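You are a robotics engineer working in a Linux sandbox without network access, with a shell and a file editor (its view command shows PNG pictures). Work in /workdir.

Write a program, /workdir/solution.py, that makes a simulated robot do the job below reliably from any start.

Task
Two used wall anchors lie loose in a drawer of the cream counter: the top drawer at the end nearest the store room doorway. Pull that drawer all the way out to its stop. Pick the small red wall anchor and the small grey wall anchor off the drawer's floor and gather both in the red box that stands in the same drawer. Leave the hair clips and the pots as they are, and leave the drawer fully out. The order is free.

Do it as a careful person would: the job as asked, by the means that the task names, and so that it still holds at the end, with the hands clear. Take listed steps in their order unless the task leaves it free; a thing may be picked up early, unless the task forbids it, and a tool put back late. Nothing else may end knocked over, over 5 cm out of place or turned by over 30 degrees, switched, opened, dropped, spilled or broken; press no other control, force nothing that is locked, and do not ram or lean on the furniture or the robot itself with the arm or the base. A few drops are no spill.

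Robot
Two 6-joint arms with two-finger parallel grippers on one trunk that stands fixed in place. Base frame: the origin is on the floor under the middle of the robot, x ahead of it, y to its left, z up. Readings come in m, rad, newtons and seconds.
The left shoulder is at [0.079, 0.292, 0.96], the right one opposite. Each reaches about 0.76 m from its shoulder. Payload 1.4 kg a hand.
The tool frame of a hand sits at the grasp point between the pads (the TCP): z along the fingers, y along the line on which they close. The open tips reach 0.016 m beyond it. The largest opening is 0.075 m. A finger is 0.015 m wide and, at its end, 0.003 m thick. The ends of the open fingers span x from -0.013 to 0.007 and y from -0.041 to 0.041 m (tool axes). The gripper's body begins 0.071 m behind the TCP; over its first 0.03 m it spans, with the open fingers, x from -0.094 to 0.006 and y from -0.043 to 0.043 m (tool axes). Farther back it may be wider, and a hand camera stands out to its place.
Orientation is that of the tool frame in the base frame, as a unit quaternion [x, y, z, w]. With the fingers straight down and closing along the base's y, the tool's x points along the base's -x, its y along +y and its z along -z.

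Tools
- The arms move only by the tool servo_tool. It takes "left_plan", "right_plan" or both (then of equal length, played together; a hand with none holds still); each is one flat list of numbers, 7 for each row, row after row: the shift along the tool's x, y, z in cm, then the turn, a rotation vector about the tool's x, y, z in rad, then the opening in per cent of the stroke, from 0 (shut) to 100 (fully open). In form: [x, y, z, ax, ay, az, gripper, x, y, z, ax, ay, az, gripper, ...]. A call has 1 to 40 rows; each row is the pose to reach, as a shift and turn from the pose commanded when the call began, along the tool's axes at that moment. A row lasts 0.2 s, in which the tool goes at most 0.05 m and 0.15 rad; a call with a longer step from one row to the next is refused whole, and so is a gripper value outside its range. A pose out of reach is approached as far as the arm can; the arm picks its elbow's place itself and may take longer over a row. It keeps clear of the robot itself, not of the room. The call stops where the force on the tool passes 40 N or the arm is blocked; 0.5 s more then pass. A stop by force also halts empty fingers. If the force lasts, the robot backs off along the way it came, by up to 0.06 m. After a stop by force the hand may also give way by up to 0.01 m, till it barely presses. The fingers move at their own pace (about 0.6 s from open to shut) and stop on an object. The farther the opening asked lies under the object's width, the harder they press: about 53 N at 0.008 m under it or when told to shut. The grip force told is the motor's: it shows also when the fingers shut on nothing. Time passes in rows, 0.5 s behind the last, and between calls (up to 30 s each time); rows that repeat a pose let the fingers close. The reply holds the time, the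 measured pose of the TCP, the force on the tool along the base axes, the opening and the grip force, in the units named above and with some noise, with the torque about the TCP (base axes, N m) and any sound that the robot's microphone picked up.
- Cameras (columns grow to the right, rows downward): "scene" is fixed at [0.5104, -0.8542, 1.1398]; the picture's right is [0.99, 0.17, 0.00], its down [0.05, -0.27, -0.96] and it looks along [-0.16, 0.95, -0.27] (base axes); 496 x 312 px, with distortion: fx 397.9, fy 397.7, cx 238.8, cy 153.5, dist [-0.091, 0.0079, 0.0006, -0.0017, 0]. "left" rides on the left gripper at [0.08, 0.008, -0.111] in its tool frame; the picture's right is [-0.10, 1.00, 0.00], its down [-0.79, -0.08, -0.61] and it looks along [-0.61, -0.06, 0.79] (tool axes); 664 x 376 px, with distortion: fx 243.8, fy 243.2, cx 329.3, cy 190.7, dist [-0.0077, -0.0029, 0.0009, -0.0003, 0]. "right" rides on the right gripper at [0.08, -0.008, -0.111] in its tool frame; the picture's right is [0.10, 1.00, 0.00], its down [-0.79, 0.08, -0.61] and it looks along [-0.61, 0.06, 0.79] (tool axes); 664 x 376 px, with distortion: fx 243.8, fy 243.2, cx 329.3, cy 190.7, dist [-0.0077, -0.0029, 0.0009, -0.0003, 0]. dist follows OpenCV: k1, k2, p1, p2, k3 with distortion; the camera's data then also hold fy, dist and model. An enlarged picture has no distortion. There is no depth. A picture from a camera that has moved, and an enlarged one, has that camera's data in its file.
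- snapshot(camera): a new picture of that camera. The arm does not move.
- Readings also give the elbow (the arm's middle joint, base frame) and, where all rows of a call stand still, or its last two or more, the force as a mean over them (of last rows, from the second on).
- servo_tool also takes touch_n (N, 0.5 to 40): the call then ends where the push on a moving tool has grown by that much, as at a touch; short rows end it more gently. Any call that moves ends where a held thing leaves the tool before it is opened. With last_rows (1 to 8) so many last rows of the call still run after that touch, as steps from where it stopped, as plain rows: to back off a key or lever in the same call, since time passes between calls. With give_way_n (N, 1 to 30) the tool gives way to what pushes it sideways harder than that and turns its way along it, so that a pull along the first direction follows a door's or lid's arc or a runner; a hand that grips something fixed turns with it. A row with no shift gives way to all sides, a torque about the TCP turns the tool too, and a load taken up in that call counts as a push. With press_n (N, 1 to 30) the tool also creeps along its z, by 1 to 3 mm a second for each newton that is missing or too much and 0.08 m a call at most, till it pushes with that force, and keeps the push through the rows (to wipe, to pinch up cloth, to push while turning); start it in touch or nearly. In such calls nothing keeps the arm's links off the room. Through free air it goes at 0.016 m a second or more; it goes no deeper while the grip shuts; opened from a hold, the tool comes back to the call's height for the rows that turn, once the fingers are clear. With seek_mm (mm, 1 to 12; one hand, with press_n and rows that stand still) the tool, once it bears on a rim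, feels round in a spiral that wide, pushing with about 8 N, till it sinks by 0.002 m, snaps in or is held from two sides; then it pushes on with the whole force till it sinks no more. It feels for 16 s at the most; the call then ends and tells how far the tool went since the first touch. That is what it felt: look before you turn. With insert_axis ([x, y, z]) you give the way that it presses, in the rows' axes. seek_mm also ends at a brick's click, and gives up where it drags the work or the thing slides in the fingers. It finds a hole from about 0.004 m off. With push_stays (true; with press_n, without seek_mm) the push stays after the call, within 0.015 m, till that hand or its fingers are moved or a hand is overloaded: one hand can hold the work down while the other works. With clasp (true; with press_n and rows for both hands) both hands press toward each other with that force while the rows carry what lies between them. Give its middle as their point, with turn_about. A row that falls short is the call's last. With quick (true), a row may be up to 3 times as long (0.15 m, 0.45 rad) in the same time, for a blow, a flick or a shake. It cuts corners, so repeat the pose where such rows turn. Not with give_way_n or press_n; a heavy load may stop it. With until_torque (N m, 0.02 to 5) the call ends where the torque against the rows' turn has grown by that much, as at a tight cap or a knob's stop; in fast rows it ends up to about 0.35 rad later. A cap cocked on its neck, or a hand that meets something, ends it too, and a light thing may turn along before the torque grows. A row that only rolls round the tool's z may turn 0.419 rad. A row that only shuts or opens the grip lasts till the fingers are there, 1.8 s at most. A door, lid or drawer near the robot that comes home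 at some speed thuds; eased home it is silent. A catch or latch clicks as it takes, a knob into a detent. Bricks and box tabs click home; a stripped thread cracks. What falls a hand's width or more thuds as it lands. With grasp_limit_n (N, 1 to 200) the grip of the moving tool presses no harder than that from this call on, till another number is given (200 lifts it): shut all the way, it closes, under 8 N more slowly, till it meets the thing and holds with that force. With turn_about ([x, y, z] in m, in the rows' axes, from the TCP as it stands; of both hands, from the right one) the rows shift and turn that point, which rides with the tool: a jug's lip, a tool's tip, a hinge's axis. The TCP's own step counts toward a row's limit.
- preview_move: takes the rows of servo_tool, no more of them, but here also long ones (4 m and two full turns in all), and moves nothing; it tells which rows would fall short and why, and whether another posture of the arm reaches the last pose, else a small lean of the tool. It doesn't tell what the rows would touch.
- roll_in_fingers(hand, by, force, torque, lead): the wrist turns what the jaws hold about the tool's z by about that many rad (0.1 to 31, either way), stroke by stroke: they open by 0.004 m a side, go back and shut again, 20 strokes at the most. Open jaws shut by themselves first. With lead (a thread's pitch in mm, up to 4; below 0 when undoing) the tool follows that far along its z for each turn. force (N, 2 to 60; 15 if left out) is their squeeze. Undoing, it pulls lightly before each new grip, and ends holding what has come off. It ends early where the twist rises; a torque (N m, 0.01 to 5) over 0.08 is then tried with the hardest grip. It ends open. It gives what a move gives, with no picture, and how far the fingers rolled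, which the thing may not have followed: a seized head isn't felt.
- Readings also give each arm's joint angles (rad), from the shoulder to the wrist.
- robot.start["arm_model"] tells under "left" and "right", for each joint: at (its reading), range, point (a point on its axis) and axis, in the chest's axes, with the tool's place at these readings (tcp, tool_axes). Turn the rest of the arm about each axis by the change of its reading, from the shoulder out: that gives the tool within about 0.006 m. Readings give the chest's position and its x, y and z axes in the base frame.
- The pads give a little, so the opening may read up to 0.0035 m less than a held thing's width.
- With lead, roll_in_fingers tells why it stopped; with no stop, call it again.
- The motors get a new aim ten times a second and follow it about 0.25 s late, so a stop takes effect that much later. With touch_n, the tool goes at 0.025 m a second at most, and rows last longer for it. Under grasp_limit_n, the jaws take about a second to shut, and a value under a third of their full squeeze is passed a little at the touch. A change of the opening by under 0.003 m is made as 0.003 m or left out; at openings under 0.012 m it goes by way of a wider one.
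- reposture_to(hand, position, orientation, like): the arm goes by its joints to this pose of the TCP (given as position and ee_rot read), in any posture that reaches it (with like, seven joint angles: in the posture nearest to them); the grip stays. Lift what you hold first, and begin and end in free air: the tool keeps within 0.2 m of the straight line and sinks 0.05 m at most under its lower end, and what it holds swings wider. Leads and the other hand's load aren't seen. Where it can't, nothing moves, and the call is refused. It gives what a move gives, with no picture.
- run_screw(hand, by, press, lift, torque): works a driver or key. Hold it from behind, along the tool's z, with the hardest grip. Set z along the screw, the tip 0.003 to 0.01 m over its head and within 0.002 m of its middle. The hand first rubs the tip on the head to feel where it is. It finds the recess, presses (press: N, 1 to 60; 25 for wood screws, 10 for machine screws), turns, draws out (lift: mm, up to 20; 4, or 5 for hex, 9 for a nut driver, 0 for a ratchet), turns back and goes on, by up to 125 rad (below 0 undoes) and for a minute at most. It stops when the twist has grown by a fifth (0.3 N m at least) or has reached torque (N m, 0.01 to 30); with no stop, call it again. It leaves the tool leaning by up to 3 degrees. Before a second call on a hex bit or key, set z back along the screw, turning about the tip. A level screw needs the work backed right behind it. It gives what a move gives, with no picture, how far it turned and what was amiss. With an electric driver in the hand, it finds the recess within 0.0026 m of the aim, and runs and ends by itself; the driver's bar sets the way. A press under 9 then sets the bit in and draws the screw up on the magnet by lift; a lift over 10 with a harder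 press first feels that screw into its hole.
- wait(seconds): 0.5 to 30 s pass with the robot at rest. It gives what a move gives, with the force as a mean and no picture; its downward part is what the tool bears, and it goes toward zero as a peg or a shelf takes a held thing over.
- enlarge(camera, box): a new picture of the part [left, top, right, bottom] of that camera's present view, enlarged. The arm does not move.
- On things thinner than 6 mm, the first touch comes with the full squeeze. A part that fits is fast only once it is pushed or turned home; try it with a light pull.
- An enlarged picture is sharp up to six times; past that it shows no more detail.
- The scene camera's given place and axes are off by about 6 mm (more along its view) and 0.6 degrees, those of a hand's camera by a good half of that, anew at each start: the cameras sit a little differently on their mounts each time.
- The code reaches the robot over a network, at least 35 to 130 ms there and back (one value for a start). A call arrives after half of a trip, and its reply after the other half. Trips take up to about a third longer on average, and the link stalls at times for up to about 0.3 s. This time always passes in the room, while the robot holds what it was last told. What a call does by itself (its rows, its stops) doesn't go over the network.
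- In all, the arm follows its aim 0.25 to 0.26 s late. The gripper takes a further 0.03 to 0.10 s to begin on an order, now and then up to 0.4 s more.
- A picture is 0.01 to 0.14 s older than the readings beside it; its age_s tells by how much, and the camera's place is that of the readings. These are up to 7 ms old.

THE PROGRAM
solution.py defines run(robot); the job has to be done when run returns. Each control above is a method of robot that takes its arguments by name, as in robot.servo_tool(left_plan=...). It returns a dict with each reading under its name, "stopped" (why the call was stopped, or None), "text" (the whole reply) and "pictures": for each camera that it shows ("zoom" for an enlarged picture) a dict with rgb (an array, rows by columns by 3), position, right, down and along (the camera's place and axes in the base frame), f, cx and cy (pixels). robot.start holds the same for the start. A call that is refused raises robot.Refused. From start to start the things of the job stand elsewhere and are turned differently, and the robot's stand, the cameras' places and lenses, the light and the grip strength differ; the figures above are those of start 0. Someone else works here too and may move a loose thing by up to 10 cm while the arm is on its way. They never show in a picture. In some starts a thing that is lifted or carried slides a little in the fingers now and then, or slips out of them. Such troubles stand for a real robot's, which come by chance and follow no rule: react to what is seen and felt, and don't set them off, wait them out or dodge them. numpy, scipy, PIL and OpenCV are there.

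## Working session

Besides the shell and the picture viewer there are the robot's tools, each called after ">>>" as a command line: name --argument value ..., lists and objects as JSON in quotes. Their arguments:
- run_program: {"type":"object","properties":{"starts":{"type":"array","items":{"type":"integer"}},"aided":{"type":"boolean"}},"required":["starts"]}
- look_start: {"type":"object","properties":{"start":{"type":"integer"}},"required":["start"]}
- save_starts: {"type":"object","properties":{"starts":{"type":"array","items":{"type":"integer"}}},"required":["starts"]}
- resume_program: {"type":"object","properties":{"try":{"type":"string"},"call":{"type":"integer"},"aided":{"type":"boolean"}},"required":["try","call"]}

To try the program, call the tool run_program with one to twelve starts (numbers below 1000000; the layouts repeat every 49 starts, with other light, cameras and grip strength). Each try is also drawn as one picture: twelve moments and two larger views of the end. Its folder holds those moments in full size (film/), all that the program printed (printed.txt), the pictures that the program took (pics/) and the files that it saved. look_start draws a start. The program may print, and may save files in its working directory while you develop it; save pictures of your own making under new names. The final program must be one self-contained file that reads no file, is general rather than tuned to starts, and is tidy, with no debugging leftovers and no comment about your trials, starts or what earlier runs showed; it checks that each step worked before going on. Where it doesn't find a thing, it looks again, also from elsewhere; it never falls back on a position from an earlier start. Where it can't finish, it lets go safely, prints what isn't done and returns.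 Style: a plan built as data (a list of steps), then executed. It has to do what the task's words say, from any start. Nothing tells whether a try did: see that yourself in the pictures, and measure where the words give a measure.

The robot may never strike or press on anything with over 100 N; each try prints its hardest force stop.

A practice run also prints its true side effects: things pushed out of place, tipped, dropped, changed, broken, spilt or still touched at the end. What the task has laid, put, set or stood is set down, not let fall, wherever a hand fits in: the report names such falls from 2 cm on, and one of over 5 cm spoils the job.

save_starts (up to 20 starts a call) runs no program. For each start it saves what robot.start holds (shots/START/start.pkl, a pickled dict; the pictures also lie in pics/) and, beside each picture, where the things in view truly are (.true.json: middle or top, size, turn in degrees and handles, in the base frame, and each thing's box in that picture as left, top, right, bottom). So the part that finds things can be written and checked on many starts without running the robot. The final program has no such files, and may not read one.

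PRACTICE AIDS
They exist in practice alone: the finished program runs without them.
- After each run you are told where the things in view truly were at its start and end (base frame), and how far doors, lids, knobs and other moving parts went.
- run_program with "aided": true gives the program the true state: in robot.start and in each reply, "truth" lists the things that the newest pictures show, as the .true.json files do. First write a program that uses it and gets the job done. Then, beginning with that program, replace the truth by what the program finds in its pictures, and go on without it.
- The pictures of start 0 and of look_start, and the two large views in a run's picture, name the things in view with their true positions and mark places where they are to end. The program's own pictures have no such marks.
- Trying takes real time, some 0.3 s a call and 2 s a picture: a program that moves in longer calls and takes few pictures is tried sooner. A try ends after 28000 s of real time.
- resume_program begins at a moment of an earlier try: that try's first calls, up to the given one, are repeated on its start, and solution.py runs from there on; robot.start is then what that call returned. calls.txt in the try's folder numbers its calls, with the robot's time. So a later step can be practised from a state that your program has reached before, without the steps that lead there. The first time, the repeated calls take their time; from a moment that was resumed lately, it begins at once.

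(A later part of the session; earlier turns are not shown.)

```bash
cd /workdir && cat src/c_find.py src/d_move.py
```

```text
# ---------------------------------------------------------------------------------------- what lies in the drawer
# These places are in the drawer's frame, which is the counter's moved out with the drawer.

ANCHOR_LENGTH, ANCHOR_RADIUS = 0.038, 0.0043
BOX_HALF, BOX_CORNER, BOX_RIM, BOX_FLOOR = np.array([0.05, 0.04]), 0.011, FLOOR + 0.045, FLOOR + 0.003
POT_RADIUS, POT_TOP = 0.036, FLOOR + 0.04
CELL = 0.001
MAP_X, MAP_Y = np.arange(INNER_FRONT - 0.008, 0.5, CELL), np.arange(-INNER_SIDE - 0.008, INNER_SIDE + 0.008, CELL)
MAP = grid(MAP_X, MAP_Y).reshape(len(MAP_X), len(MAP_Y), 2)
INSIDE = np.clip(MAP, [INNER_FRONT + 0.004, 0.004 - INNER_SIDE], [1, INNER_SIDE - 0.004])
LYING = FLOOR + ANCHOR_RADIUS

Anchor = namedtuple("Anchor", "centre angle whole")


def cells(places):
    """The map's column and row of places."""
    return ((places[..., :2] - MAP[0, 0]) / CELL)[..., ::-1]


def at_height(places, z):
    return np.concatenate([places, np.full_like(places[..., :1], z)], -1)


def grown(mask, radius):
    disc = cv2.getStructuringElement(cv2.MORPH_ELLIPSE, (2 * radius + 1,) * 2)
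    return cv2.dilate(mask.astype(np.uint8), disc) > 0


def box_frame(box):
    return pose((box[0], box[1], 0), (0, 0, box[2]))


def box_outline(box):
    """Points round the box's rim and round its foot."""
    corners = np.repeat([[1, 1], [-1, 1], [-1, -1], [1, -1]], 3, 0) * (BOX_HALF - BOX_CORNER)
    rim = corners + BOX_CORNER * heading(np.pi / 4 * (2 * np.arange(4)[:, None] + np.arange(3)).ravel())[:, :2]
    return carried(box_frame(box), np.r_[at_height(rim, BOX_RIM), at_height(rim, FLOOR)])


def pot_outline(pot):
    rim = pot + POT_RADIUS * heading(np.arange(16) * np.pi / 8)[:, :2]
    return np.r_[at_height(rim, POT_TOP), at_height(rim, FLOOR)]


def anchor_points(anchor):
    along = np.linspace(-1, 1, 7)[:, None] * (ANCHOR_LENGTH / 2 - ANCHOR_RADIUS)
    return at_height(anchor.centre, LYING) + along * heading(anchor.angle)


class FloorMap:
    """A view as seen from straight above, at the height of a lying anchor; `odd` is how it differs from the wood."""

    def __init__(self, view):
        self.eye = view.pose[:3, 3] + [view.out, 0, 0]
        pixels = view.pixels(at_height(MAP - [view.out, 0], LYING))
        self.seen = view.in_sight(pixels) & ~hidden(self.eye, at_height(INSIDE, LYING), furniture(view.out) + [view.out, 0, 0])
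        self.tones = cv2.GaussianBlur(sample(view.tones, pixels), (0, 0), 0.8)
        hue = np.abs(self.tones[..., 2] - 0.12) < 0.2
        usual = np.median(self.tones[self.seen & hue], 0) if (self.seen & hue).any() else np.zeros(3)
        wood = self.seen & (np.abs(self.tones[..., 2] - usual[2]) < 0.22)
        rough = np.where(wood[..., None], self.tones - usual, 0)
        smooth = cv2.medianBlur(np.clip(128 + rough * [50, 200, 200], 0, 255).astype(np.uint8), 41)
        self.odd = self.tones - usual - (smooth - 128.0) / [50, 200, 200]
        self.light = self.tones[..., 0] - usual[0]
        self.red = self.seen & (self.odd[..., 2] > 0.3) & (self.odd[..., 2] > 0.65 * self.odd[..., 1])

    def cast(self, points):
        """Where points of the drawer show in this map."""
        return self.eye + (points - self.eye) * (LYING - self.eye[2]) / (points[..., 2:] - self.eye[2])

    def silhouette(self, outline):
        mask = np.zeros(self.seen.shape, np.uint8)
        cv2.fillConvexPoly(mask, cv2.convexHull((16 * cells(self.cast(outline))).round().astype(np.int32)), 1, shift=4)
        return mask > 0

    def find_box(self):
        """The place and turn of the box whose silhouette covers the large red patch, if enough of it is in sight."""
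        patch = ~grown(~self.red, 9)
        if patch.sum() < 800:
            return None
        bare = self.seen & (np.abs(self.odd[..., 2]) < 0.2) & ~((self.odd[..., 1] < -0.1) & grown(self.red, 8))
        worth = self.red.astype(np.float32) - bare

        def merit(box):
            return worth[self.silhouette(box_outline(box))].sum()

        def climb(box, sizes):
            best = merit(box)
            for size in sizes:
                steps = size * np.r_[np.eye(3), -np.eye(3)] * [1, 1, 20]
                while True:
                    merits = [merit(box + step) for step in steps]
                    if max(merits) <= best:
                        break
                    box, best = box + steps[np.argmax(merits)], max(merits)
            return box

        middle = MAP[patch].mean(0)
        middle += (self.eye[:2] - middle) * (BOX_RIM - FLOOR) / 2 / (self.eye[2] - LYING)
        box = max((climb(np.r_[middle, turn], (0.008, 0.004, 0.002)) for turn in np.arange(6) * np.pi / 6), key=merit)
        box = climb(box, (0.001, 0.0005))
        covered = self.silhouette(box_outline(box))
        shown = (covered & self.seen).sum()
        rim_shown = lookup(self.seen, cells(self.cast(box_outline(box)[:12]))).mean()
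        return box if shown > 0.55 * covered.sum() and rim_shown > 0.5 and merit(box) > 0.65 * shown else None

    def find_pots(self):
        """The middles of the black round lids."""
        scale = (self.eye[2] - LYING) / (self.eye[2] - POT_TOP)
        radius = round(POT_RADIUS * scale / CELL)
        disc = cv2.getStructuringElement(cv2.MORPH_ELLIPSE, (2 * radius + 1,) * 2).astype(np.float32)
        black = self.seen & (self.tones[..., 1] < 0.22) & ((self.light < -0.7) | grown(self.light < -1.0, 3)) & ~self.red
        cover = cv2.filter2D(black.astype(np.float32) + 0.3 * ~self.seen, -1, disc / disc.sum(), borderType=cv2.BORDER_CONSTANT)
        pots = []
        while cover.max() > 0.6:
            place = MAP[np.unravel_index(cover.argmax(), cover.shape)]
            pots.append(self.eye[:2] + (place - self.eye[:2]) / scale)
            cover[norm(MAP - place) < 1.7 * POT_RADIUS * scale] = 0
        return pots

    def find_anchors(self, colour, free):
        """The patches of this colour and of an anchor's size on the part of the floor that is free to see."""
        if colour == "red":
            strength = self.odd[..., 2] * self.red
        else:
            coloured = grown(self.seen & ((self.odd[..., 2] > 0.22) | (self.odd[..., 2] < -0.3)), 3)
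            strength = -self.odd[..., 1] * (self.odd[..., 1] < -0.11) * ~coloured
        count, labels, stats, _ = cv2.connectedComponentsWithStats((free & (strength > 0)).astype(np.uint8))
        anchors = []
        for k in 1 + np.flatnonzero(stats[1:, cv2.CC_STAT_AREA] > 100):
            patch = labels == k
            patch &= strength > 0.4 * np.percentile(strength[patch], 90)
            places = MAP[patch]
            along = np.linalg.eigh(np.cov(places.T))[1][:, 1]
            ends = np.percentile(places @ along, [0.5, 99.5])
            length, centre = np.ptp(ends) + CELL, places.mean(0) + along * (ends.mean() - places.mean(0) @ along)
            width = 3.7 * np.std(places @ [-along[1], along[0]])
            beyond = centre + np.outer([-1, 1], along) * (length / 2 + 0.004)
            whole = lookup(free, cells(beyond)).all()
            self.debug.append((colour, centre, length, width, len(places), whole, np.median(self.odd[patch], 0)))  # DEV
            if 0.03 < length < 0.047 and 0.004 < width < 0.015 and len(places) * CELL**2 > 0.55 * length * width:
                anchors.append(Anchor(centre, np.arctan2(along[1], along[0]), whole))
        return anchors


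class Contents:
    """What the pictures have shown in the drawer so far."""

    def __init__(self):
        self.box, self.pots, self.anchors, self.boxed = None, [], {}, {}
        self.clutter = np.zeros(MAP.shape[:2], bool)
        self.unseen = np.ones(MAP.shape[:2], bool)
        self.fresh = set()

    def update(self, view):
        floor = FloorMap(view)
        view.floor, floor.debug = floor, []  # DEV
        self.fresh = set()
        box = floor.find_box()
        if box is not None:
            self.box = box
            self.fresh.add("box")
        elif self.box is not None:
            shown = floor.silhouette(box_outline(self.box)) & floor.seen
            if shown.sum() > 1500 and floor.red[shown].mean() < 0.4:
                self.box = None
        pots = floor.find_pots()
        self.pots = pots + [old for old in self.pots if not lookup(floor.seen, cells(floor.cast(at_height(old, POT_TOP))))
                            and all(norm(old - pot) > POT_RADIUS for pot in pots)]
        tall = grown(~grown(~floor.red, 11), 12)
        for outline in self.outlines():
            tall |= grown(floor.silhouette(outline), 2)
        free = floor.seen & ~tall
        self.clutter[free] = ((np.abs(floor.odd[..., 2]) > 0.2) | (floor.odd[..., 1] < -0.15) | (floor.odd[..., 0] < -0.8))[free]
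        self.unseen &= grown(~free, 12)
        for colour in COLOURS:
            found, old = floor.find_anchors(colour, free), self.anchors.get(colour)
            if old is not None:
                found = [a for a in found if a.whole or norm(a.centre - old.centre) < 0.015]
            if found:
                self.anchors[colour] = min(found, key=lambda a: (not a.whole, 0 if old is None else norm(a.centre - old.centre)))
                self.fresh.add(colour)
            elif old is not None and lookup(free, cells(anchor_points(old))).all():
                del self.anchors[colour]

    def outlines(self):
        return [pot_outline(pot) for pot in self.pots] + ([] if self.box is None else [box_outline(self.box)])

    def distance(self, spare=None):
        """A function that tells how far points are from the things in the drawer, but for the anchor to spare."""
        low = self.clutter & (INSIDE == MAP).all(-1)
        low = grown(~grown(~low, 1), 1)
        if spare is not None:
            low &= norm(MAP[:, :, None] - anchor_points(spare)[:, :2]).min(-1) > 0.011
        if self.box is not None:
            low &= norm(MAP - self.box[:2]) > BOX_HALF[0]
            for points in self.boxed.values():
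                low |= norm(MAP[:, :, None] - carried(box_frame(self.box), points)[:, :2]).min(-1) < ANCHOR_RADIUS
        apart = cv2.distanceTransform((~low).astype(np.uint8), cv2.DIST_L2, 3) * CELL

        def measure(points):
            def upright(beside, top):
                above = points[..., 2] - top
                return np.hypot(np.maximum(beside, 0), np.maximum(above, 0)) + np.minimum(np.maximum(beside, above), 0)

            gaps = [upright(lookup(apart, cells(points)) + 0.001, LYING + ANCHOR_RADIUS) + 0.001]
            gaps += [upright(norm(points[..., :2] - pot) - POT_RADIUS, POT_TOP) for pot in self.pots]
            if self.box is not None:
                over = np.abs(carried(inv(box_frame(self.box)), points)[..., :2]) - BOX_HALF + BOX_CORNER
                outside = norm(np.maximum(over, 0)) + np.minimum(over.max(-1), 0) - BOX_CORNER
                gaps.append(upright(np.abs(outside + 0.002) - 0.002, BOX_RIM))
            return np.min(gaps, 0)

        return measure


# ------------------------------------------------------------------------------------------- moving and looking

class Hands:
    """Moves the hands to true poses, round what is known to be in the way, and takes their pictures."""

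    def __init__(self, robot):
        self.robot, self.estimate, self.contents = robot, Estimate(), Contents()
        self.reply = robot.wait(seconds=0.5)
        self.aim = {hand: self.reading(hand) for hand in SIDE}
        self.opening = {hand: STROKE for hand in SIDE}
        self.load = {hand: np.zeros((0, 3)) for hand in SIDE}
        self.told_mount, self.last_view, self.parked = {}, {}, set()

    def reading(self, hand):
        return frame(self.reply[hand + "_position"], Rotation.from_quat(self.reply[hand + "_ee_rot"]).as_matrix())

    def width(self, hand):
        return self.reply[hand + "_grip_width"]

    def tool(self, hand):
        """Where the hand truly is."""
        return self.estimate.tool(hand, arm_joints(hand, self.reading(hand)))

    def aimed(self, hand):
        """Where the hand would truly be if it had reached its command."""
        return self.estimate.tool(hand, arm_joints(hand, self.aim[hand]))

    def look(self, hand):
        """Takes a picture and learns from it; tells whether it fitted the counter."""
        view = View(hand, self.robot.snapshot(camera=hand)["pictures"][hand])
        if hand not in self.told_mount:
            self.told_mount[hand] = inv(self.reading(hand)) @ view.told
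            self.estimate.mount[hand] = fit_mount(view, self.told_mount[hand], self.width(hand))
        view.mask_hand(self.estimate.mount[hand], self.width(hand))
        fitted = self.estimate.take(view, arm_joints(hand, view.told @ inv(self.told_mount[hand])))
        self.contents.fresh = set()
        if view.out > 0.15 and (fitted or self.estimate.doubt(hand) < 0.004):
            self.contents.update(view)
        self.last_view[hand] = view
        return fitted

    def play(self, hand, legs, speed=0.15, opening=None, **options):
        """Runs the joint paths one after the other; tells why the robot stopped, if it did."""
        self.opening[hand] = self.opening[hand] if opening is None else opening
        self.parked.discard(hand)
        poses = []
        for leg in legs:
            tools = arm_chain(hand, leg)[0]
            steps = between(tools[:-1], tools[1:])
            rows = np.r_[0, np.cumsum(np.maximum(norm(steps[:, :3]) / (0.2 * speed), norm(steps[:, 3:]) / 0.11) + 1e-6)]
            marks = np.linspace(0, rows[-1], int(np.ceil(rows[-1])) + 1)[1:]
            poses += list(arm_chain(hand, np.transpose([np.interp(marks, rows, joint) for joint in leg.T]))[0])
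            poses.append(poses[-1])
        for first in range(0, len(poses), 40):
            batch = np.array(poses[first:first + 40])
            rows = np.c_[between(self.aim[hand], batch) * [100, 100, 100, 1, 1, 1],
                         np.full(len(batch), 100 * self.opening[hand] / STROKE)]
            self.reply = self.robot.servo_tool(**{hand + "_plan": rows.ravel().tolist()}, **options)
            self.aim[hand] = batch[-1]
            if self.reply["stopped"]:
                self.aim[hand] = self.reading(hand)
                return self.reply["stopped"]
        return None

    def slide(self, hand, *goals, **options):
        """Goes straight from pose to pose."""
        way = (self.aimed(hand),) + goals
        return self.play(hand, [self.estimate.joints(hand, line(a, b))[0] for a, b in zip(way, way[1:])], **options)

    def grip(self, hand, opening):
        self.slide(hand, self.aimed(hand), opening=opening)
        return self.width(hand)

    def settle(self, hand, goal, tolerance=0.002, **options):
        """Goes straight to a pose and then makes up for the arm's friction and sag."""
        lead = np.zeros(3)
        for _ in range(4):
            stopped = self.slide(hand, shifted(goal, lead), **{"speed": 0.06, **options})
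            if stopped:
                raise Trouble(f"the {hand} hand was stopped: {stopped}")
            miss = goal[:3, 3] - self.tool(hand)[:3, 3]
            if norm(miss) < tolerance:
                break
            lead = np.clip(lead + miss, -0.015, 0.015)

    def back_off(self, hand, *shifts):
        """Leaves a contact by these shifts; in free air the command and the hand are then taken to agree again."""
        here = self.tool(hand)
        self.slide(hand, *[shifted(here, by) for by in np.cumsum(shifts, 0)], speed=0.1)
        if self.astray(hand):
            self.aim[hand] = self.reading(hand)

    def astray(self, hand):
        miss = between(self.aim[hand], self.reading(hand))
        return norm(miss[:3]) > 0.015 or norm(miss[3:]) > 0.035

    def clearance(self, hand, q, opening, blocks, things=None):
        """The least gap to the blocks, the robot's own beam and the things in the drawer, at each row of joints."""
        estimate = self.estimate
        true = q + estimate.state[estimate.OFFSETS[hand]]
        centres, radii = arm_balls(hand, true, opening)
        tool = arm_chain(hand, true)[0]
        centres = np.concatenate([centres, carried(tool, self.load[hand])], -2)
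        radii = np.r_[radii, np.full(len(self.load[hand]), ANCHOR_RADIUS)] + 0.025 * norm(centres - tool[..., None, :3, 3])
        places = carried(estimate.arm_frame(hand), centres)
        gaps = np.minimum(block_distance(places, blocks), block_distance(centres, BEAM[None]) - 0.008)
        if things is not None:
            gaps = np.minimum(gaps, things(places + [estimate.out, 0, 0]))
        return (gaps - radii).min(-1)

    def blocks(self, floor=True):
        solid = furniture(self.estimate.out)
        return np.r_[surroundings(self.estimate.out), solid if floor else solid[:-1]]

    def route(self, hand, goal, opening):
        """The shortest clear way: draw back from here, swing by the joints, and go straight in at the goal."""
        blocks, things = self.blocks(), self.contents.distance()

        def escapes(end):
            ways = [np.zeros(3)] + [length * way for length in (0.03, 0.07, 0.12, 0.18, 0.25) for way in (
                UP, -end[:3, 2], unit(UP + [-1, 0, 0]), unit(UP + [0.5, 0, 0]))]
            for way in ways:
                q, room = self.estimate.joints(hand, line(end, shifted(end, way), 8))
                if room.min() >= min(0.03, room[0] - 0.005):
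                    yield q, norm(way), self.clearance(hand, q, opening, blocks, things)

        leaving, arriving = list(escapes(self.aimed(hand))), list(escapes(goal))
        wanted = min(0.02, leaving[0][2][0] - 0.002, arriving[0][2][0] - 0.002)
        best, best_gap = None, min(wanted, 0.004) - 1e-6
        for (out, up, out_gaps), (into, down, in_gaps) in sorted(product(leaving, arriving), key=lambda p: p[0][1] + p[1][1]):
            gap = min(out_gaps.min(), in_gaps.min())
            if gap > best_gap:
                swing = np.linspace(out[-1], into[-1], 8 + int(20 * np.abs(out[-1] - into[-1]).max()))
                gaps = self.clearance(hand, swing, opening, blocks, things)
                far = np.minimum(np.arange(len(swing)) + 30 * up, np.arange(len(swing))[::-1] + 30 * down)
                gap = min(gap, (gaps - np.minimum(0.003 * far, max(0, 0.012 - wanted))).min())
                if gap > best_gap:
                    best, best_gap = [out] * int(up > 0) + [swing] + [into[::-1]] * int(down > 0), gap
                    if gap >= wanted:
                        break
        if best is None:
            raise Trouble(f"no clear way for the {hand} hand")
        return best

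    def travel(self, hand, goal, opening=None, speed=0.17):
        opening = self.opening[hand] if opening is None else opening
        for _ in range(3):
            legs = self.route(hand, goal, max(opening, self.width(hand)))
            stopped = self.play(hand, legs, speed, opening)
            if stopped:
                raise Trouble(f"the {hand} hand was stopped: {stopped}")
            if not self.astray(hand):
                return
            self.aim[hand] = self.reading(hand)
        raise Trouble(f"the {hand} hand does not reach its goal")

    def park(self, hand):
        """Puts the hand beside its shoulder, clear of the counter and of the other arm's work."""
        if hand not in self.parked:
            tries = grid([0.2, 0.26, 0.14], [0.42, 0.36, 0.5])
            goals = self.estimate.robot_frame() @ frame(
                np.c_[tries * [1, SIDE[hand]], np.full(len(tries), 1.03)], hand_axes([20 * SIDE[hand], 5, 0]))
            q, room = self.estimate.joints(hand, goals)
            gaps = np.minimum(self.clearance(hand, q, STROKE, self.blocks()), 0.05)
            self.travel(hand, goals[(gaps - (room < 0.05)).argmax()], speed=0.2)
            self.parked.add(hand)

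    def use(self, hand):
        self.park("left" if hand == "right" else "right")

    def cheapest(self, hand, poses, cost, gaps, wanted, least):
        """The index and cost of the best of the poses, a row of each holding one way; `gaps` tells how clear they are."""
        q, room = self.estimate.joints(hand, poses)
        room = room.min(1)
        cost = cost + 30 * np.maximum(0.2 - room, 0) ** 2 + np.where(room < 0.04, np.inf, 0)
        order, best = np.argsort(cost), (None, np.inf)
        for first in range(0, len(order), 120):
            batch = order[first:first + 120]
            batch = batch[cost[batch] < best[1]]
            if not len(batch):
                break
            gap = gaps(q[batch]).min(1)
            total = cost[batch] + 3 * np.maximum(1 - gap / wanted, 0) ** 2 + np.where(gap < least, np.inf, 0)
            if total.min() < best[1]:
                best = batch[total.argmin()], total.min()
        return best

    def swing_cost(self, hand, poses):
        """Favours the hand at work, and poses near the one that it has."""
        turn = np.abs(self.estimate.joints(hand, poses)[0] - arm_joints(hand, self.aim[hand])).max(-1)
        return 0.15 * np.minimum(turn, 0.3) / 0.3 + 0.05 * turn + 0.2 * (hand in self.parked)
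```

```bash
cd /workdir && cat src/e_task.py; cat tools/dev.py; cat tools/build.sh
```

```text
# ------------------------------------------------------------------------------------------------------ the job

COLOURS = "red", "grey"
HANDLE_OPENING, HOOK_Z = 0.038, 0.821
HOVER, STAND_OFF, LAST_LOOK, CARRY = 0.058, 0.13, 0.015, 0.062

Grasp = namedtuple("Grasp", "hand pose opening width sink cost")


class Job(Hands):
    """The steps of the job. Each checks its own result and raises Trouble where that is not as it should be."""

    def find_counter(self):
        lookouts = [None] + [(x, lean, turn) for x, lean in ((0.31, 20), (0.25, 5)) for turn in (0, 30, -30)]
        waiting = list(SIDE)
        for lookout in lookouts:
            for hand in list(waiting):
                if lookout is not None:
                    x, lean, turn = lookout
                    goal = frame([x, 0.19 * SIDE[hand], 1.02], hand_axes([turn, lean, 0]))
                    self.play(hand, [np.linspace(arm_joints(hand, self.aim[hand]), arm_joints(hand, goal), 10)])
                if self.look(hand):
                    waiting.remove(hand)
            if self.estimate.located and (lookout is not None or not waiting):
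                return
        raise Trouble("the counter is not in sight")

    def most_out(self):
        """How far the drawer can come before its front would meet the robot's beam."""
        outs = np.arange(0.1, TRAVEL + 0.0005, 0.001)
        corners = grid(FACE - outs, [-HALF_FRONT, HALF_FRONT], [PANEL_TOP])
        ahead = carried(inv(self.estimate.robot_frame()), corners)[:, 0].reshape(-1, 2).min(1)
        return outs[ahead > BEAM[1, 0]].max(initial=0.1)

    def plan_pull(self):
        """The hand and the poses with which to take the handle and pull it as far as there is room for the hand."""
        now, plans = self.estimate.out, []
        for hand, side, first, last, far in product(SIDE, (1, -1), (45, 35, 55), (20, 30), (0.33, 0.3, 0.27, 0.24, 0.21)):
            outs = np.linspace(now, far, 6)
            lean = np.interp(outs, [0.08, far], [first, last])
            poses = frame(at_height(np.c_[-outs, 0 * outs], HANDLE_Z), hand_axes(side * np.c_[0 * lean - 90, 0 * lean, lean]))
            q, room = self.estimate.joints(hand, np.r_[[poses[0] @ pose((0, 0, -0.1))], poses])
            if far > now and far < self.most_out() - 0.02 and room.min() > 0.03:
                plans.append((far + min(room.min(), 0.25) / 2 - abs(first - 45) / 500 - last / 2000, hand, poses, q, outs))
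        for _, hand, poses, q, outs in sorted(plans, key=lambda plan: -plan[0]):
            beam = block_distance(arm_balls(hand, q[-1], HANDLE_OPENING)[0], BEAM[None]).min()
            gaps = [self.clearance(hand, row, HANDLE_OPENING, np.r_[furniture(out), surroundings(out)[1:]])
                    for row, out in zip(q[1:], outs)]
            if beam > 0.045 and min(gaps) > 0.003:
                return hand, poses
        raise Trouble("no hand reaches the drawer's handle")

    def pull_handle(self):
        if self.estimate.out > 0.2:
            return
        hand, poses = self.plan_pull()
        self.use(hand)
        for back in 0.1, 0.14, 0.08:
            self.travel(hand, poses[0] @ pose((0, 0, -back)), HANDLE_OPENING)
            if self.look(hand):
                break
        else:
            raise Trouble("the handle is not where it was seen")
        poses[0, 0, 3] = -self.estimate.out
        self.settle(hand, poses[0] @ pose((0, 0, -0.03)), 0.003, speed=0.1)
        self.settle(hand, poses[0], 0.005, touch_n=18)
        held = 0.006 < self.grip(hand, 0) < 0.014
        if held:
            self.play(hand, [self.estimate.joints(hand, np.r_[[self.aimed(hand)], poses[1:]])[0]], speed=0.07)
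            held = self.width(hand) > 0.006
            self.estimate.set_out(-self.tool(hand)[0, 3], 0.005 if held else 0.05)
            self.slide(hand, self.tool(hand))
        self.grip(hand, HANDLE_OPENING)
        self.back_off(hand, -0.04 * self.tool(hand)[:3, 2])
        self.look(hand)
        if self.estimate.out < 0.2:
            raise Trouble("the drawer did not come out")

    def draw_to_stop(self):
        """The handle ends up too near the robot for a hand, so the last stretch is pulled from behind the front."""
        most = self.most_out()
        tries = grid([0, 0.06, -0.06], [0, 8, 16])

        def hooked(behind, high=HOOK_Z):
            return frame(np.c_[np.full(len(tries), PANEL_BACK + behind), tries[:, 0], np.full(len(tries), high)],
                         hand_axes(np.outer(tries[:, 1], [0, 1, 0])))

        way = np.stack([hooked(0.035 - self.estimate.out, 0.9), hooked(0.035 - self.estimate.out), hooked(-most)], 1)
        plans = {hand: self.cheapest(hand, way, np.abs(tries) @ [2, 0.05] + 0.5 * (hand in self.parked),
                                     lambda q: self.clearance(hand, q[:, :2], 0, self.blocks()), 0.012, 0.004) for hand in SIDE}
        hand = min(plans, key=lambda h: plans[h][1])
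        choice = plans[hand][0]
        if choice is None:
            raise Trouble("no hand reaches behind the drawer's front")
        self.use(hand)
        self.travel(hand, way[choice, 0], 0)
        self.look(hand)
        self.settle(hand, hooked(0.035 - self.estimate.out, 0.9)[choice], 0.008)
        self.settle(hand, hooked(0.035 - self.estimate.out)[choice], 0.008, speed=0.08)
        aim = max(self.estimate.out, most - 0.02)
        reached = -1
        while aim < most + 0.11:
            stopped = self.slide(hand, hooked(FINGER_FRONT - aim)[choice], speed=0.05)
            edge = carried(self.tool(hand), np.array([[FINGER_FRONT, 0, HOOK_Z - PANEL_TOP]]))[0]
            before, reached = reached, PANEL_BACK - edge[0]
            if stopped or (reached > most - 0.012 and reached - before < 0.004):
                break
            aim += 0.015
        self.estimate.set_out(min(reached, TRAVEL), 0.006)
        self.back_off(hand, [0.03, 0, 0], 0.08 * UP)
        if not self.look(hand):
            self.survey(np.ones_like(self.contents.unseen))
        if self.estimate.out < most - (0.004 if most > TRAVEL - 0.001 else 0.02):
            raise Trouble("the drawer is not at its stop")

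    def survey(self, wanted):
        """Looks from where most of the wanted part of the floor is in sight."""
        spots = at_height(INSIDE[::14, ::14][wanted[::14, ::14]], LYING) - [self.estimate.out, 0, 0]
        tries = grid([0.1, 0.17, 0.24, 0.31], np.linspace(-0.18, 0.18, 7), [0.92, 0.97], np.arange(-75, 76, 25), [0, 12, 25])
        poses = frame(tries[:, :3] - [self.estimate.out, 0, 0], hand_axes(np.c_[tries[:, 3:], np.zeros(len(tries))]))
        tall = np.array([[o.min(0), o.max(0)] for o in self.contents.outlines()]).reshape(-1, 2, 3) - [self.estimate.out, 0, 0]
        plans = {}
        for hand in SIDE:
            view, cameras = self.last_view[hand], poses @ self.estimate.mount[hand]
            view.mask_hand(self.estimate.mount[hand], 0)
            eyes = cameras[:, None, :3, 3]
            shown = view.in_sight(view.pixels(spots, cameras)) & ~hidden(eyes, spots, np.r_[furniture(self.estimate.out), tall])
            worth = (shown * np.minimum(0.36 / norm(spots - eyes), 1) ** 2).sum(1) / max(len(spots), 1)
            again = sum(np.exp(-(norm(eyes[:, 0] - eye) / 0.06) ** 2) for eye in self.viewpoints)
            plans[hand] = self.cheapest(hand, poses[:, None], 4 * (1 - worth) + again + self.swing_cost(hand, poses),
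                                        lambda q: self.clearance(hand, q, 0, self.blocks()), 0.03, 0.015)
        hand = min(plans, key=lambda h: plans[h][1])
        if plans[hand][0] is None:
            raise Trouble("no hand can look into the drawer")
        self.use(hand)
        self.travel(hand, poses[plans[hand][0]], 0)
        self.look(hand)
        self.viewpoints.append(self.last_view[hand].pose[:3, 3])

    def unseen_floor(self):
        """The floor that no picture has shown yet, without what the box and the pots stand on."""
        unseen = self.contents.unseen & (MAP[..., 0] < self.estimate.out + TOP_FRONT)
        for outline in self.contents.outlines():
            unseen &= norm(MAP - outline[:, :2].mean(0)) > np.ptp(outline[:, :2], axis=0).mean() / 2 + 0.018
        return unseen

    def search(self, found, most=6):
        """Looks over the floor, and all over again if need be, till `found` says so."""
        self.viewpoints = []
        for _ in range(most):
            if found():
                break
            if self.unseen_floor().sum() < 400:
                self.contents.unseen[:] = True
            self.survey(self.unseen_floor())
        return found()

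    def find_things(self):
        contents = self.contents
        self.viewpoints = []
        self.survey(np.ones_like(contents.unseen) & (MAP[..., 0] < 0.42))
        self.search(lambda: contents.box is not None and sum(a.whole for a in contents.anchors.values()) == len(COLOURS))
        if contents.box is None:
            raise Trouble("the red box is not in sight")

    def plan_grasp(self, anchor):
        """The best way to pinch the anchor, across it or else end to end, with the fingertips on the floor."""
        things, blocks, plans = self.contents.distance(spare=anchor), self.blocks(floor=False), []
        centre, along = at_height(anchor.centre, LYING) - [self.estimate.out, 0, 0], heading(anchor.angle)
        leans, rolls = np.arange(-20, 46, 5), np.arange(-24, 25, 4)
        across = grid((np.c_[[0, 180]] + [0, -10, 10, -20, 20, -30, 30]).ravel(), leans, rolls, [0, -0.005, 0.005, -0.01, 0.01])
        for tries, opening, width, base in ((across, 0.028, 2 * ANCHOR_RADIUS, 0), (across, 0.02, 2 * ANCHOR_RADIUS, 0.6),
                                            (grid([90, -90], leans, rolls / 2, [0]), 0.056, ANCHOR_LENGTH, 2.5)):
            axes = hand_axes(tries[:, :3] + [np.degrees(anchor.angle), 0, 0])
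            tips = grid([-0.004, FINGER_FRONT], [-width / 2 - 0.003, width / 2 + 0.003], [TIP])
            depth = (-(tips @ axes[:, 2].T).min(0) - ANCHOR_RADIUS) / -axes[:, 2, 2]
            poses = frame(centre + tries[:, 3:] * along - depth[:, None] * axes[..., 2], axes)
            sink = (opening - width) / 2 * np.abs(axes[:, 2, 1])
            way = np.stack([shifted(poses, (sink[:, None] + up) * UP) for up in (0, 0.025, HOVER)], 1)
            skew = (tries[:, 0] + 45) % 90 - 45
            cost = base + (skew / 22) ** 2 + ((tries[:, 1] - 8) / 35) ** 2 + (tries[:, 2] / 14) ** 2 + (tries[:, 3] / 0.011) ** 2
            for hand in SIDE:
                limit = min([plan.cost for plan in plans], default=np.inf)
                total = cost + self.swing_cost(hand, way[:, 2])
                k, total = self.cheapest(hand, way, np.where(total < limit, total, np.inf),
                                         lambda q: self.clearance(hand, q, opening, blocks, things), 0.008, 0.001)
                if k is not None:
                    plans.append(Grasp(hand, way[k, 0], opening, width, sink[k], total))
                    self.note = tries[k] if total < limit else self.note  # DEV
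        if not plans:
            raise Trouble("there is no room to take the anchor")
        return min(plans, key=lambda plan: plan.cost)

    def above(self, hand, goal, height, beside, turned):
        miss = self.tool(hand)[:3, 3] - goal[:3, 3]
        return miss[2] < height + 0.015 and norm(miss[:2]) < beside and norm(between(goal, self.tool(hand))[3:]) < turned

    def pick(self, colour):
        """Closes in on the anchor, looking at it again on the way, and lifts it; tells which hand holds it."""
        contents, grasp, planned_for = self.contents, None, None
        for _ in range(10):
            if not self.search(lambda: colour in contents.anchors):
                raise Trouble(f"the {colour} anchor is not in sight")
            anchor = contents.anchors[colour]
            grasp = self.plan_grasp(anchor)
            hand = grasp.hand
            if colour in contents.fresh and self.above(hand, grasp.pose, HOVER, 0.015, 0.2):
                self.settle(hand, shifted(grasp.pose, HOVER * UP), 0.006, opening=grasp.opening)
                self.settle(hand, shifted(grasp.pose, LAST_LOOK * UP), 0.003, touch_n=14)
                self.look(hand)
                seen = contents.anchors.get(colour)
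                if seen is not None and norm(seen.centre - anchor.centre) < 0.006 and abs(np.sin(seen.angle - anchor.angle)) < 0.25:
                    break
                self.back_off(hand, (HOVER - LAST_LOOK) * UP)
            else:
                near = self.above(hand, grasp.pose, STAND_OFF, 0.06, 0.6)
                self.use(hand)
                self.travel(hand, self.reachable(hand, grasp.pose, HOVER if near else STAND_OFF), grasp.opening)
            self.look(hand)
        else:
            raise Trouble(f"the {colour} anchor could not be lined up")
        goal = shifted(grasp.pose, at_height(seen.centre - anchor.centre, 0))
        self.touch_down(hand, goal, 0.003)
        if self.tool(hand)[2, 3] > goal[2, 3] + 0.005:
            raise Trouble("the fingers did not reach the floor")
        self.slide(hand, shifted(self.aimed(hand), -grasp.sink * UP), opening=0)
        load = carried(inv(self.tool(hand)), anchor_points(seen) - [self.estimate.out, 0, 0])
        self.load[hand] = load * [1, grasp.width == ANCHOR_LENGTH, 1]
        self.held_width = grasp.width
        del contents.anchors[colour]
        if self.holds(hand):
            self.slide(hand, shifted(goal, CARRY * UP), speed=0.06)
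        if not self.holds(hand):
            raise Trouble(f"the {colour} anchor did not stay in the fingers")
        return hand

    def reachable(self, hand, goal, height):
        """The pose this high above the goal, or the highest one below that which is in reach and clear."""
        poses = shifted(goal, np.linspace(height, HOVER, 6)[:, None] * UP)
        q, room = self.estimate.joints(hand, poses)
        fine = (room > 0.04) & (self.clearance(hand, q, 0.03, self.blocks()) > 0.008)
        return poses[fine.argmax() if fine.any() else -1]

    def touch_down(self, hand, goal, press):
        """Goes down to the goal, with the command leading as it does now and `press` metres farther."""
        for _ in range(3):
            miss = goal[:3, 3] - self.tool(hand)[:3, 3]
            before = self.tool(hand)[2, 3]
            stopped = self.slide(hand, shifted(self.aimed(hand), miss - press * UP), touch_n=12)
            now = self.tool(hand)[2, 3]
            if stopped or now < goal[2, 3] + 0.001 or before - now < 0.0005:
                return

    def holds(self, hand):
        return -0.005 < self.width(hand) - self.held_width < 0.004

    def plan_release(self, hand):
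        """The best pose in which to lay what the hand holds on the box's floor."""
        things, blocks = self.contents.distance(), self.blocks(floor=False)
        tries = grid([-0.022, -0.011, 0, 0.011, 0.022], [-0.014, 0, 0.014], np.arange(-180, 180, 12), np.arange(-20, 41, 10), [-20, -10, 0, 10, 20])
        axes = hand_axes(tries[:, 2:] + [np.degrees(self.contents.box[2]) % 12, 0, 0])
        opening, load = self.held_width + 0.01, self.load[hand]
        tips = grid([-0.004, FINGER_FRONT], [-opening / 2 - 0.003, opening / 2 + 0.003], [TIP])
        lowest = np.minimum((tips @ axes[:, 2].T).min(0), (load @ axes[:, 2].T).min(0) - ANCHOR_RADIUS)
        places = carried(box_frame(self.contents.box), at_height(tries[:, :2], 0))[:, :2] - (axes @ load.mean(0))[:, :2]
        poses = frame(np.c_[places - [self.estimate.out, 0], BOX_FLOOR + 0.002 - lowest], axes)
        way = np.stack([shifted(poses, up * UP) for up in (0, 0.02, 0.04, CARRY)], 1)
        slant = axes[:, 2] @ unit(load[-1] - load[0])
        cost = (slant / 0.35) ** 2 + (tries[:, 4] / 30) ** 2 + 2 * self.swing_cost(hand, way[:, -1])
        cost += 0.3 * norm((tries[:, :2] - [0.02 if self.contents.boxed else -0.02, 0]) / 0.02) ** 2
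        k, _ = self.cheapest(hand, way, cost, lambda q: self.clearance(hand, q, opening, blocks, things), 0.011, 0.002)
        if k is None:
            raise Trouble("there is no room to reach into the box")
        self.note = tries[k]  # DEV
        return poses[k]

    def place(self, hand, colour):
        contents = self.contents
        for _ in range(8):
            if contents.box is None:
                self.survey(MAP[..., 0] < 0.35)
                continue
            goal = self.plan_release(hand)
            if "box" in contents.fresh and self.above(hand, goal, CARRY, 0.03, 0.3):
                break
            self.travel(hand, shifted(goal, CARRY * UP), speed=0.1)
            self.look(hand)
            if not self.holds(hand):
                raise Trouble(f"the {colour} anchor slipped out")
        else:
            raise Trouble("the red box could not be lined up")
        self.settle(hand, shifted(goal, (CARRY - 0.008) * UP), 0.004)
        self.settle(hand, shifted(goal, 0.012 * UP), 0.005, touch_n=12)
        self.touch_down(hand, goal, 0)
        if self.tool(hand)[2, 3] > goal[2, 3] + 0.015:
            raise Trouble("the fingers did not reach the box's floor")
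        laid = carried(self.tool(hand), self.load[hand]) + [self.estimate.out, 0, 0]
        contents.boxed[colour] = carried(inv(box_frame(contents.box)), laid)
        self.grip(hand, self.held_width + 0.01)
        self.load[hand] = np.zeros((0, 3))
        self.back_off(hand, (CARRY + 0.01) * UP)
        self.look(hand)

    def gather(self, colour):
        self.place(self.pick(colour), colour)

    def withdraw(self):
        for hand in sorted(SIDE, key=lambda h: h in self.parked):
            self.park(hand)


PLAN = [
    ("find the cream counter", Job.find_counter, ()),
    ("pull the drawer out by its handle", Job.pull_handle, ()),
    ("bring the drawer to its stop", Job.draw_to_stop, ()),
    ("find the box and the anchors", Job.find_things, ()),
    ("put the red anchor in the box", Job.gather, ("red",)),
    ("put the grey anchor in the box", Job.gather, ("grey",)),
    ("take the hands away", Job.withdraw, ()),
]


def run(robot):
    job = Job(robot)
    for name, step, arguments in PLAN:
        try:
            step(job, *arguments)
        except Trouble as trouble:
            print("not done:", name, "-", trouble)
            return


# ======== dev tail
import pickle as _pk, time as _tm, traceback as _tb
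np.set_printoptions(precision=1, suppress=True, linewidth=220)
class _Log:
    def __init__(s, robot):
        s.r = robot; s.start = robot.start; s.Refused = robot.Refused; s.n = 0; s.save('start', {}, robot.start)
    def save(s, name, kw, rep):
        _pk.dump((name, kw, rep), open(f'call{s.n:03d}.pkl', 'wb')); s.n += 1
        if 'truth' in rep: s.truth = rep['truth']
    def __getattr__(s, name):
        def f(**kw):
            rep = getattr(s.r, name)(**kw); s.save(name, kw, rep); return rep
        return f
def _wrap(cls, name, after):
    o = getattr(cls, name)
    def f(self, *a, **k):
        t = _tm.process_time(); r = o(self, *a, **k); after(self, r, _tm.process_time() - t, *a, **k); return r
    setattr(cls, name, f)
def _who():
    return '<'.join(f.name for f in _tb.extract_stack()[::-1] if f.name in Job.__dict__ or f.name in('settle','travel','back_off','grip','park'))
def _play(j, r, t, hand, legs, *a, **k):
    T = j.tool(hand); A = j.aimed(hand)
    print(f"#{j.robot.n-1} t{j.reply['clock']:.0f} {hand[0]} {_who()} legs{len(legs)} at", (T[:3, 3] + [j.estimate.out, 0, 0]) * 1000, 'lag', (T - A)[:3, 3] * 1000, '%.1fd' % np.degrees(norm(between(T, A)[3:])),
          'F', np.array(j.reply[hand + '_ft_force']), 'w %.1f' % (1000 * j.width(hand)), r or '', [k for k in j.reply if 'reach' in k or 'meet' in k or 'sound' in k or 'heard' in k] or '')
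def _truth(j):
    out = []
    D = [t for t in j.robot.start.get('truth', []) if 'far right top drawer' in t['name']]
    if not D: return ''
    a = -np.array(D[0]['axis']); a /= norm(a); A = np.array([a, np.cross(UP, a), UP]).T; o = np.array(D[0]['handles'][0]) * [1, 1, 0]
    d = [t['now'] for t in j.robot.truth if 'far right top drawer' in t['name']]
    d = d[0] if d else j.estimate.out
    for t in j.robot.truth:
        if 'anchor' in t['name'] or 'spent' in t['name']:
            X = A.T @ (np.array(t['centre']) - o) + [d, 0, 0]
            out.append('%s(%.0f %.0f %.0f y%.0f)' % (t['name'][0], *(X * 1000), (t['yaw'] - np.degrees(np.arctan2(a[1], a[0]))) % 180))
    return 'TRUE out %.1f ' % (d * 1000) + ' '.join(out)
def _look(j, r, t, hand):
    v = j.last_view[hand]; c = j.contents; f = v.fit
    print(f"#{j.robot.n-1} LOOK {hand[0]} {r} {f.found}/{f.expected} chi{f.surprise:.0f} step", f.step[:3] * 1000, np.degrees(f.step[3:6]), 'out %.1f' % (1000 * j.estimate.out), sorted(c.fresh),
          '' if c.box is None else 'box(%.0f %.0f y%.0f)' % (c.box[0] * 1000, c.box[1] * 1000, np.degrees(c.box[2]) % 180),
          *['%s(%.0f %.0f y%.0f %s)' % (k, *(a.centre * 1000), np.degrees(a.angle) % 180, 'W' if a.whole else '?') for k, a in c.anchors.items()], 'pots', np.ravel(c.pots) * 1000, _truth(j), '%.1fs' % t)
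    _pk.dump(dict(hand=hand, pose=v.pose, out=v.out, mount=j.estimate.mount[hand], w=j.width(hand), fitted=r), open(f'look{j.robot.n-1:03d}.pkl', 'wb'))
_wrap(Hands, 'play', _play); _wrap(Hands, 'look', _look)
_wrap(Job, 'plan_grasp', lambda j, r, t, a: print('  GRASP', r.hand, 'yaw,lean,roll', j.note[:3], 'off', j.note[3] * 1000, 'open', r.opening, 'cost %.2f' % r.cost, 'z %.1f' % (r.pose[2, 3] * 1000), '%.1fs' % t))
_wrap(Job, 'plan_release', lambda j, r, t, h: print('  RELEASE', j.note[:2] * 1000, j.note[2:], 'z %.1f' % (r[2, 3] * 1000), '%.1fs' % t))
_run = run
def run(robot):
    try: _run(_Log(robot))
    except Exception: print(_tb.format_exc())
#!/bin/bash
# build.sh [devtail]
cd /workdir; cat src/[a-y]_*.py > tools/prog.py
if [ -n "$1" ]; then cat tools/prog.py "$@" > solution.py; fi
```

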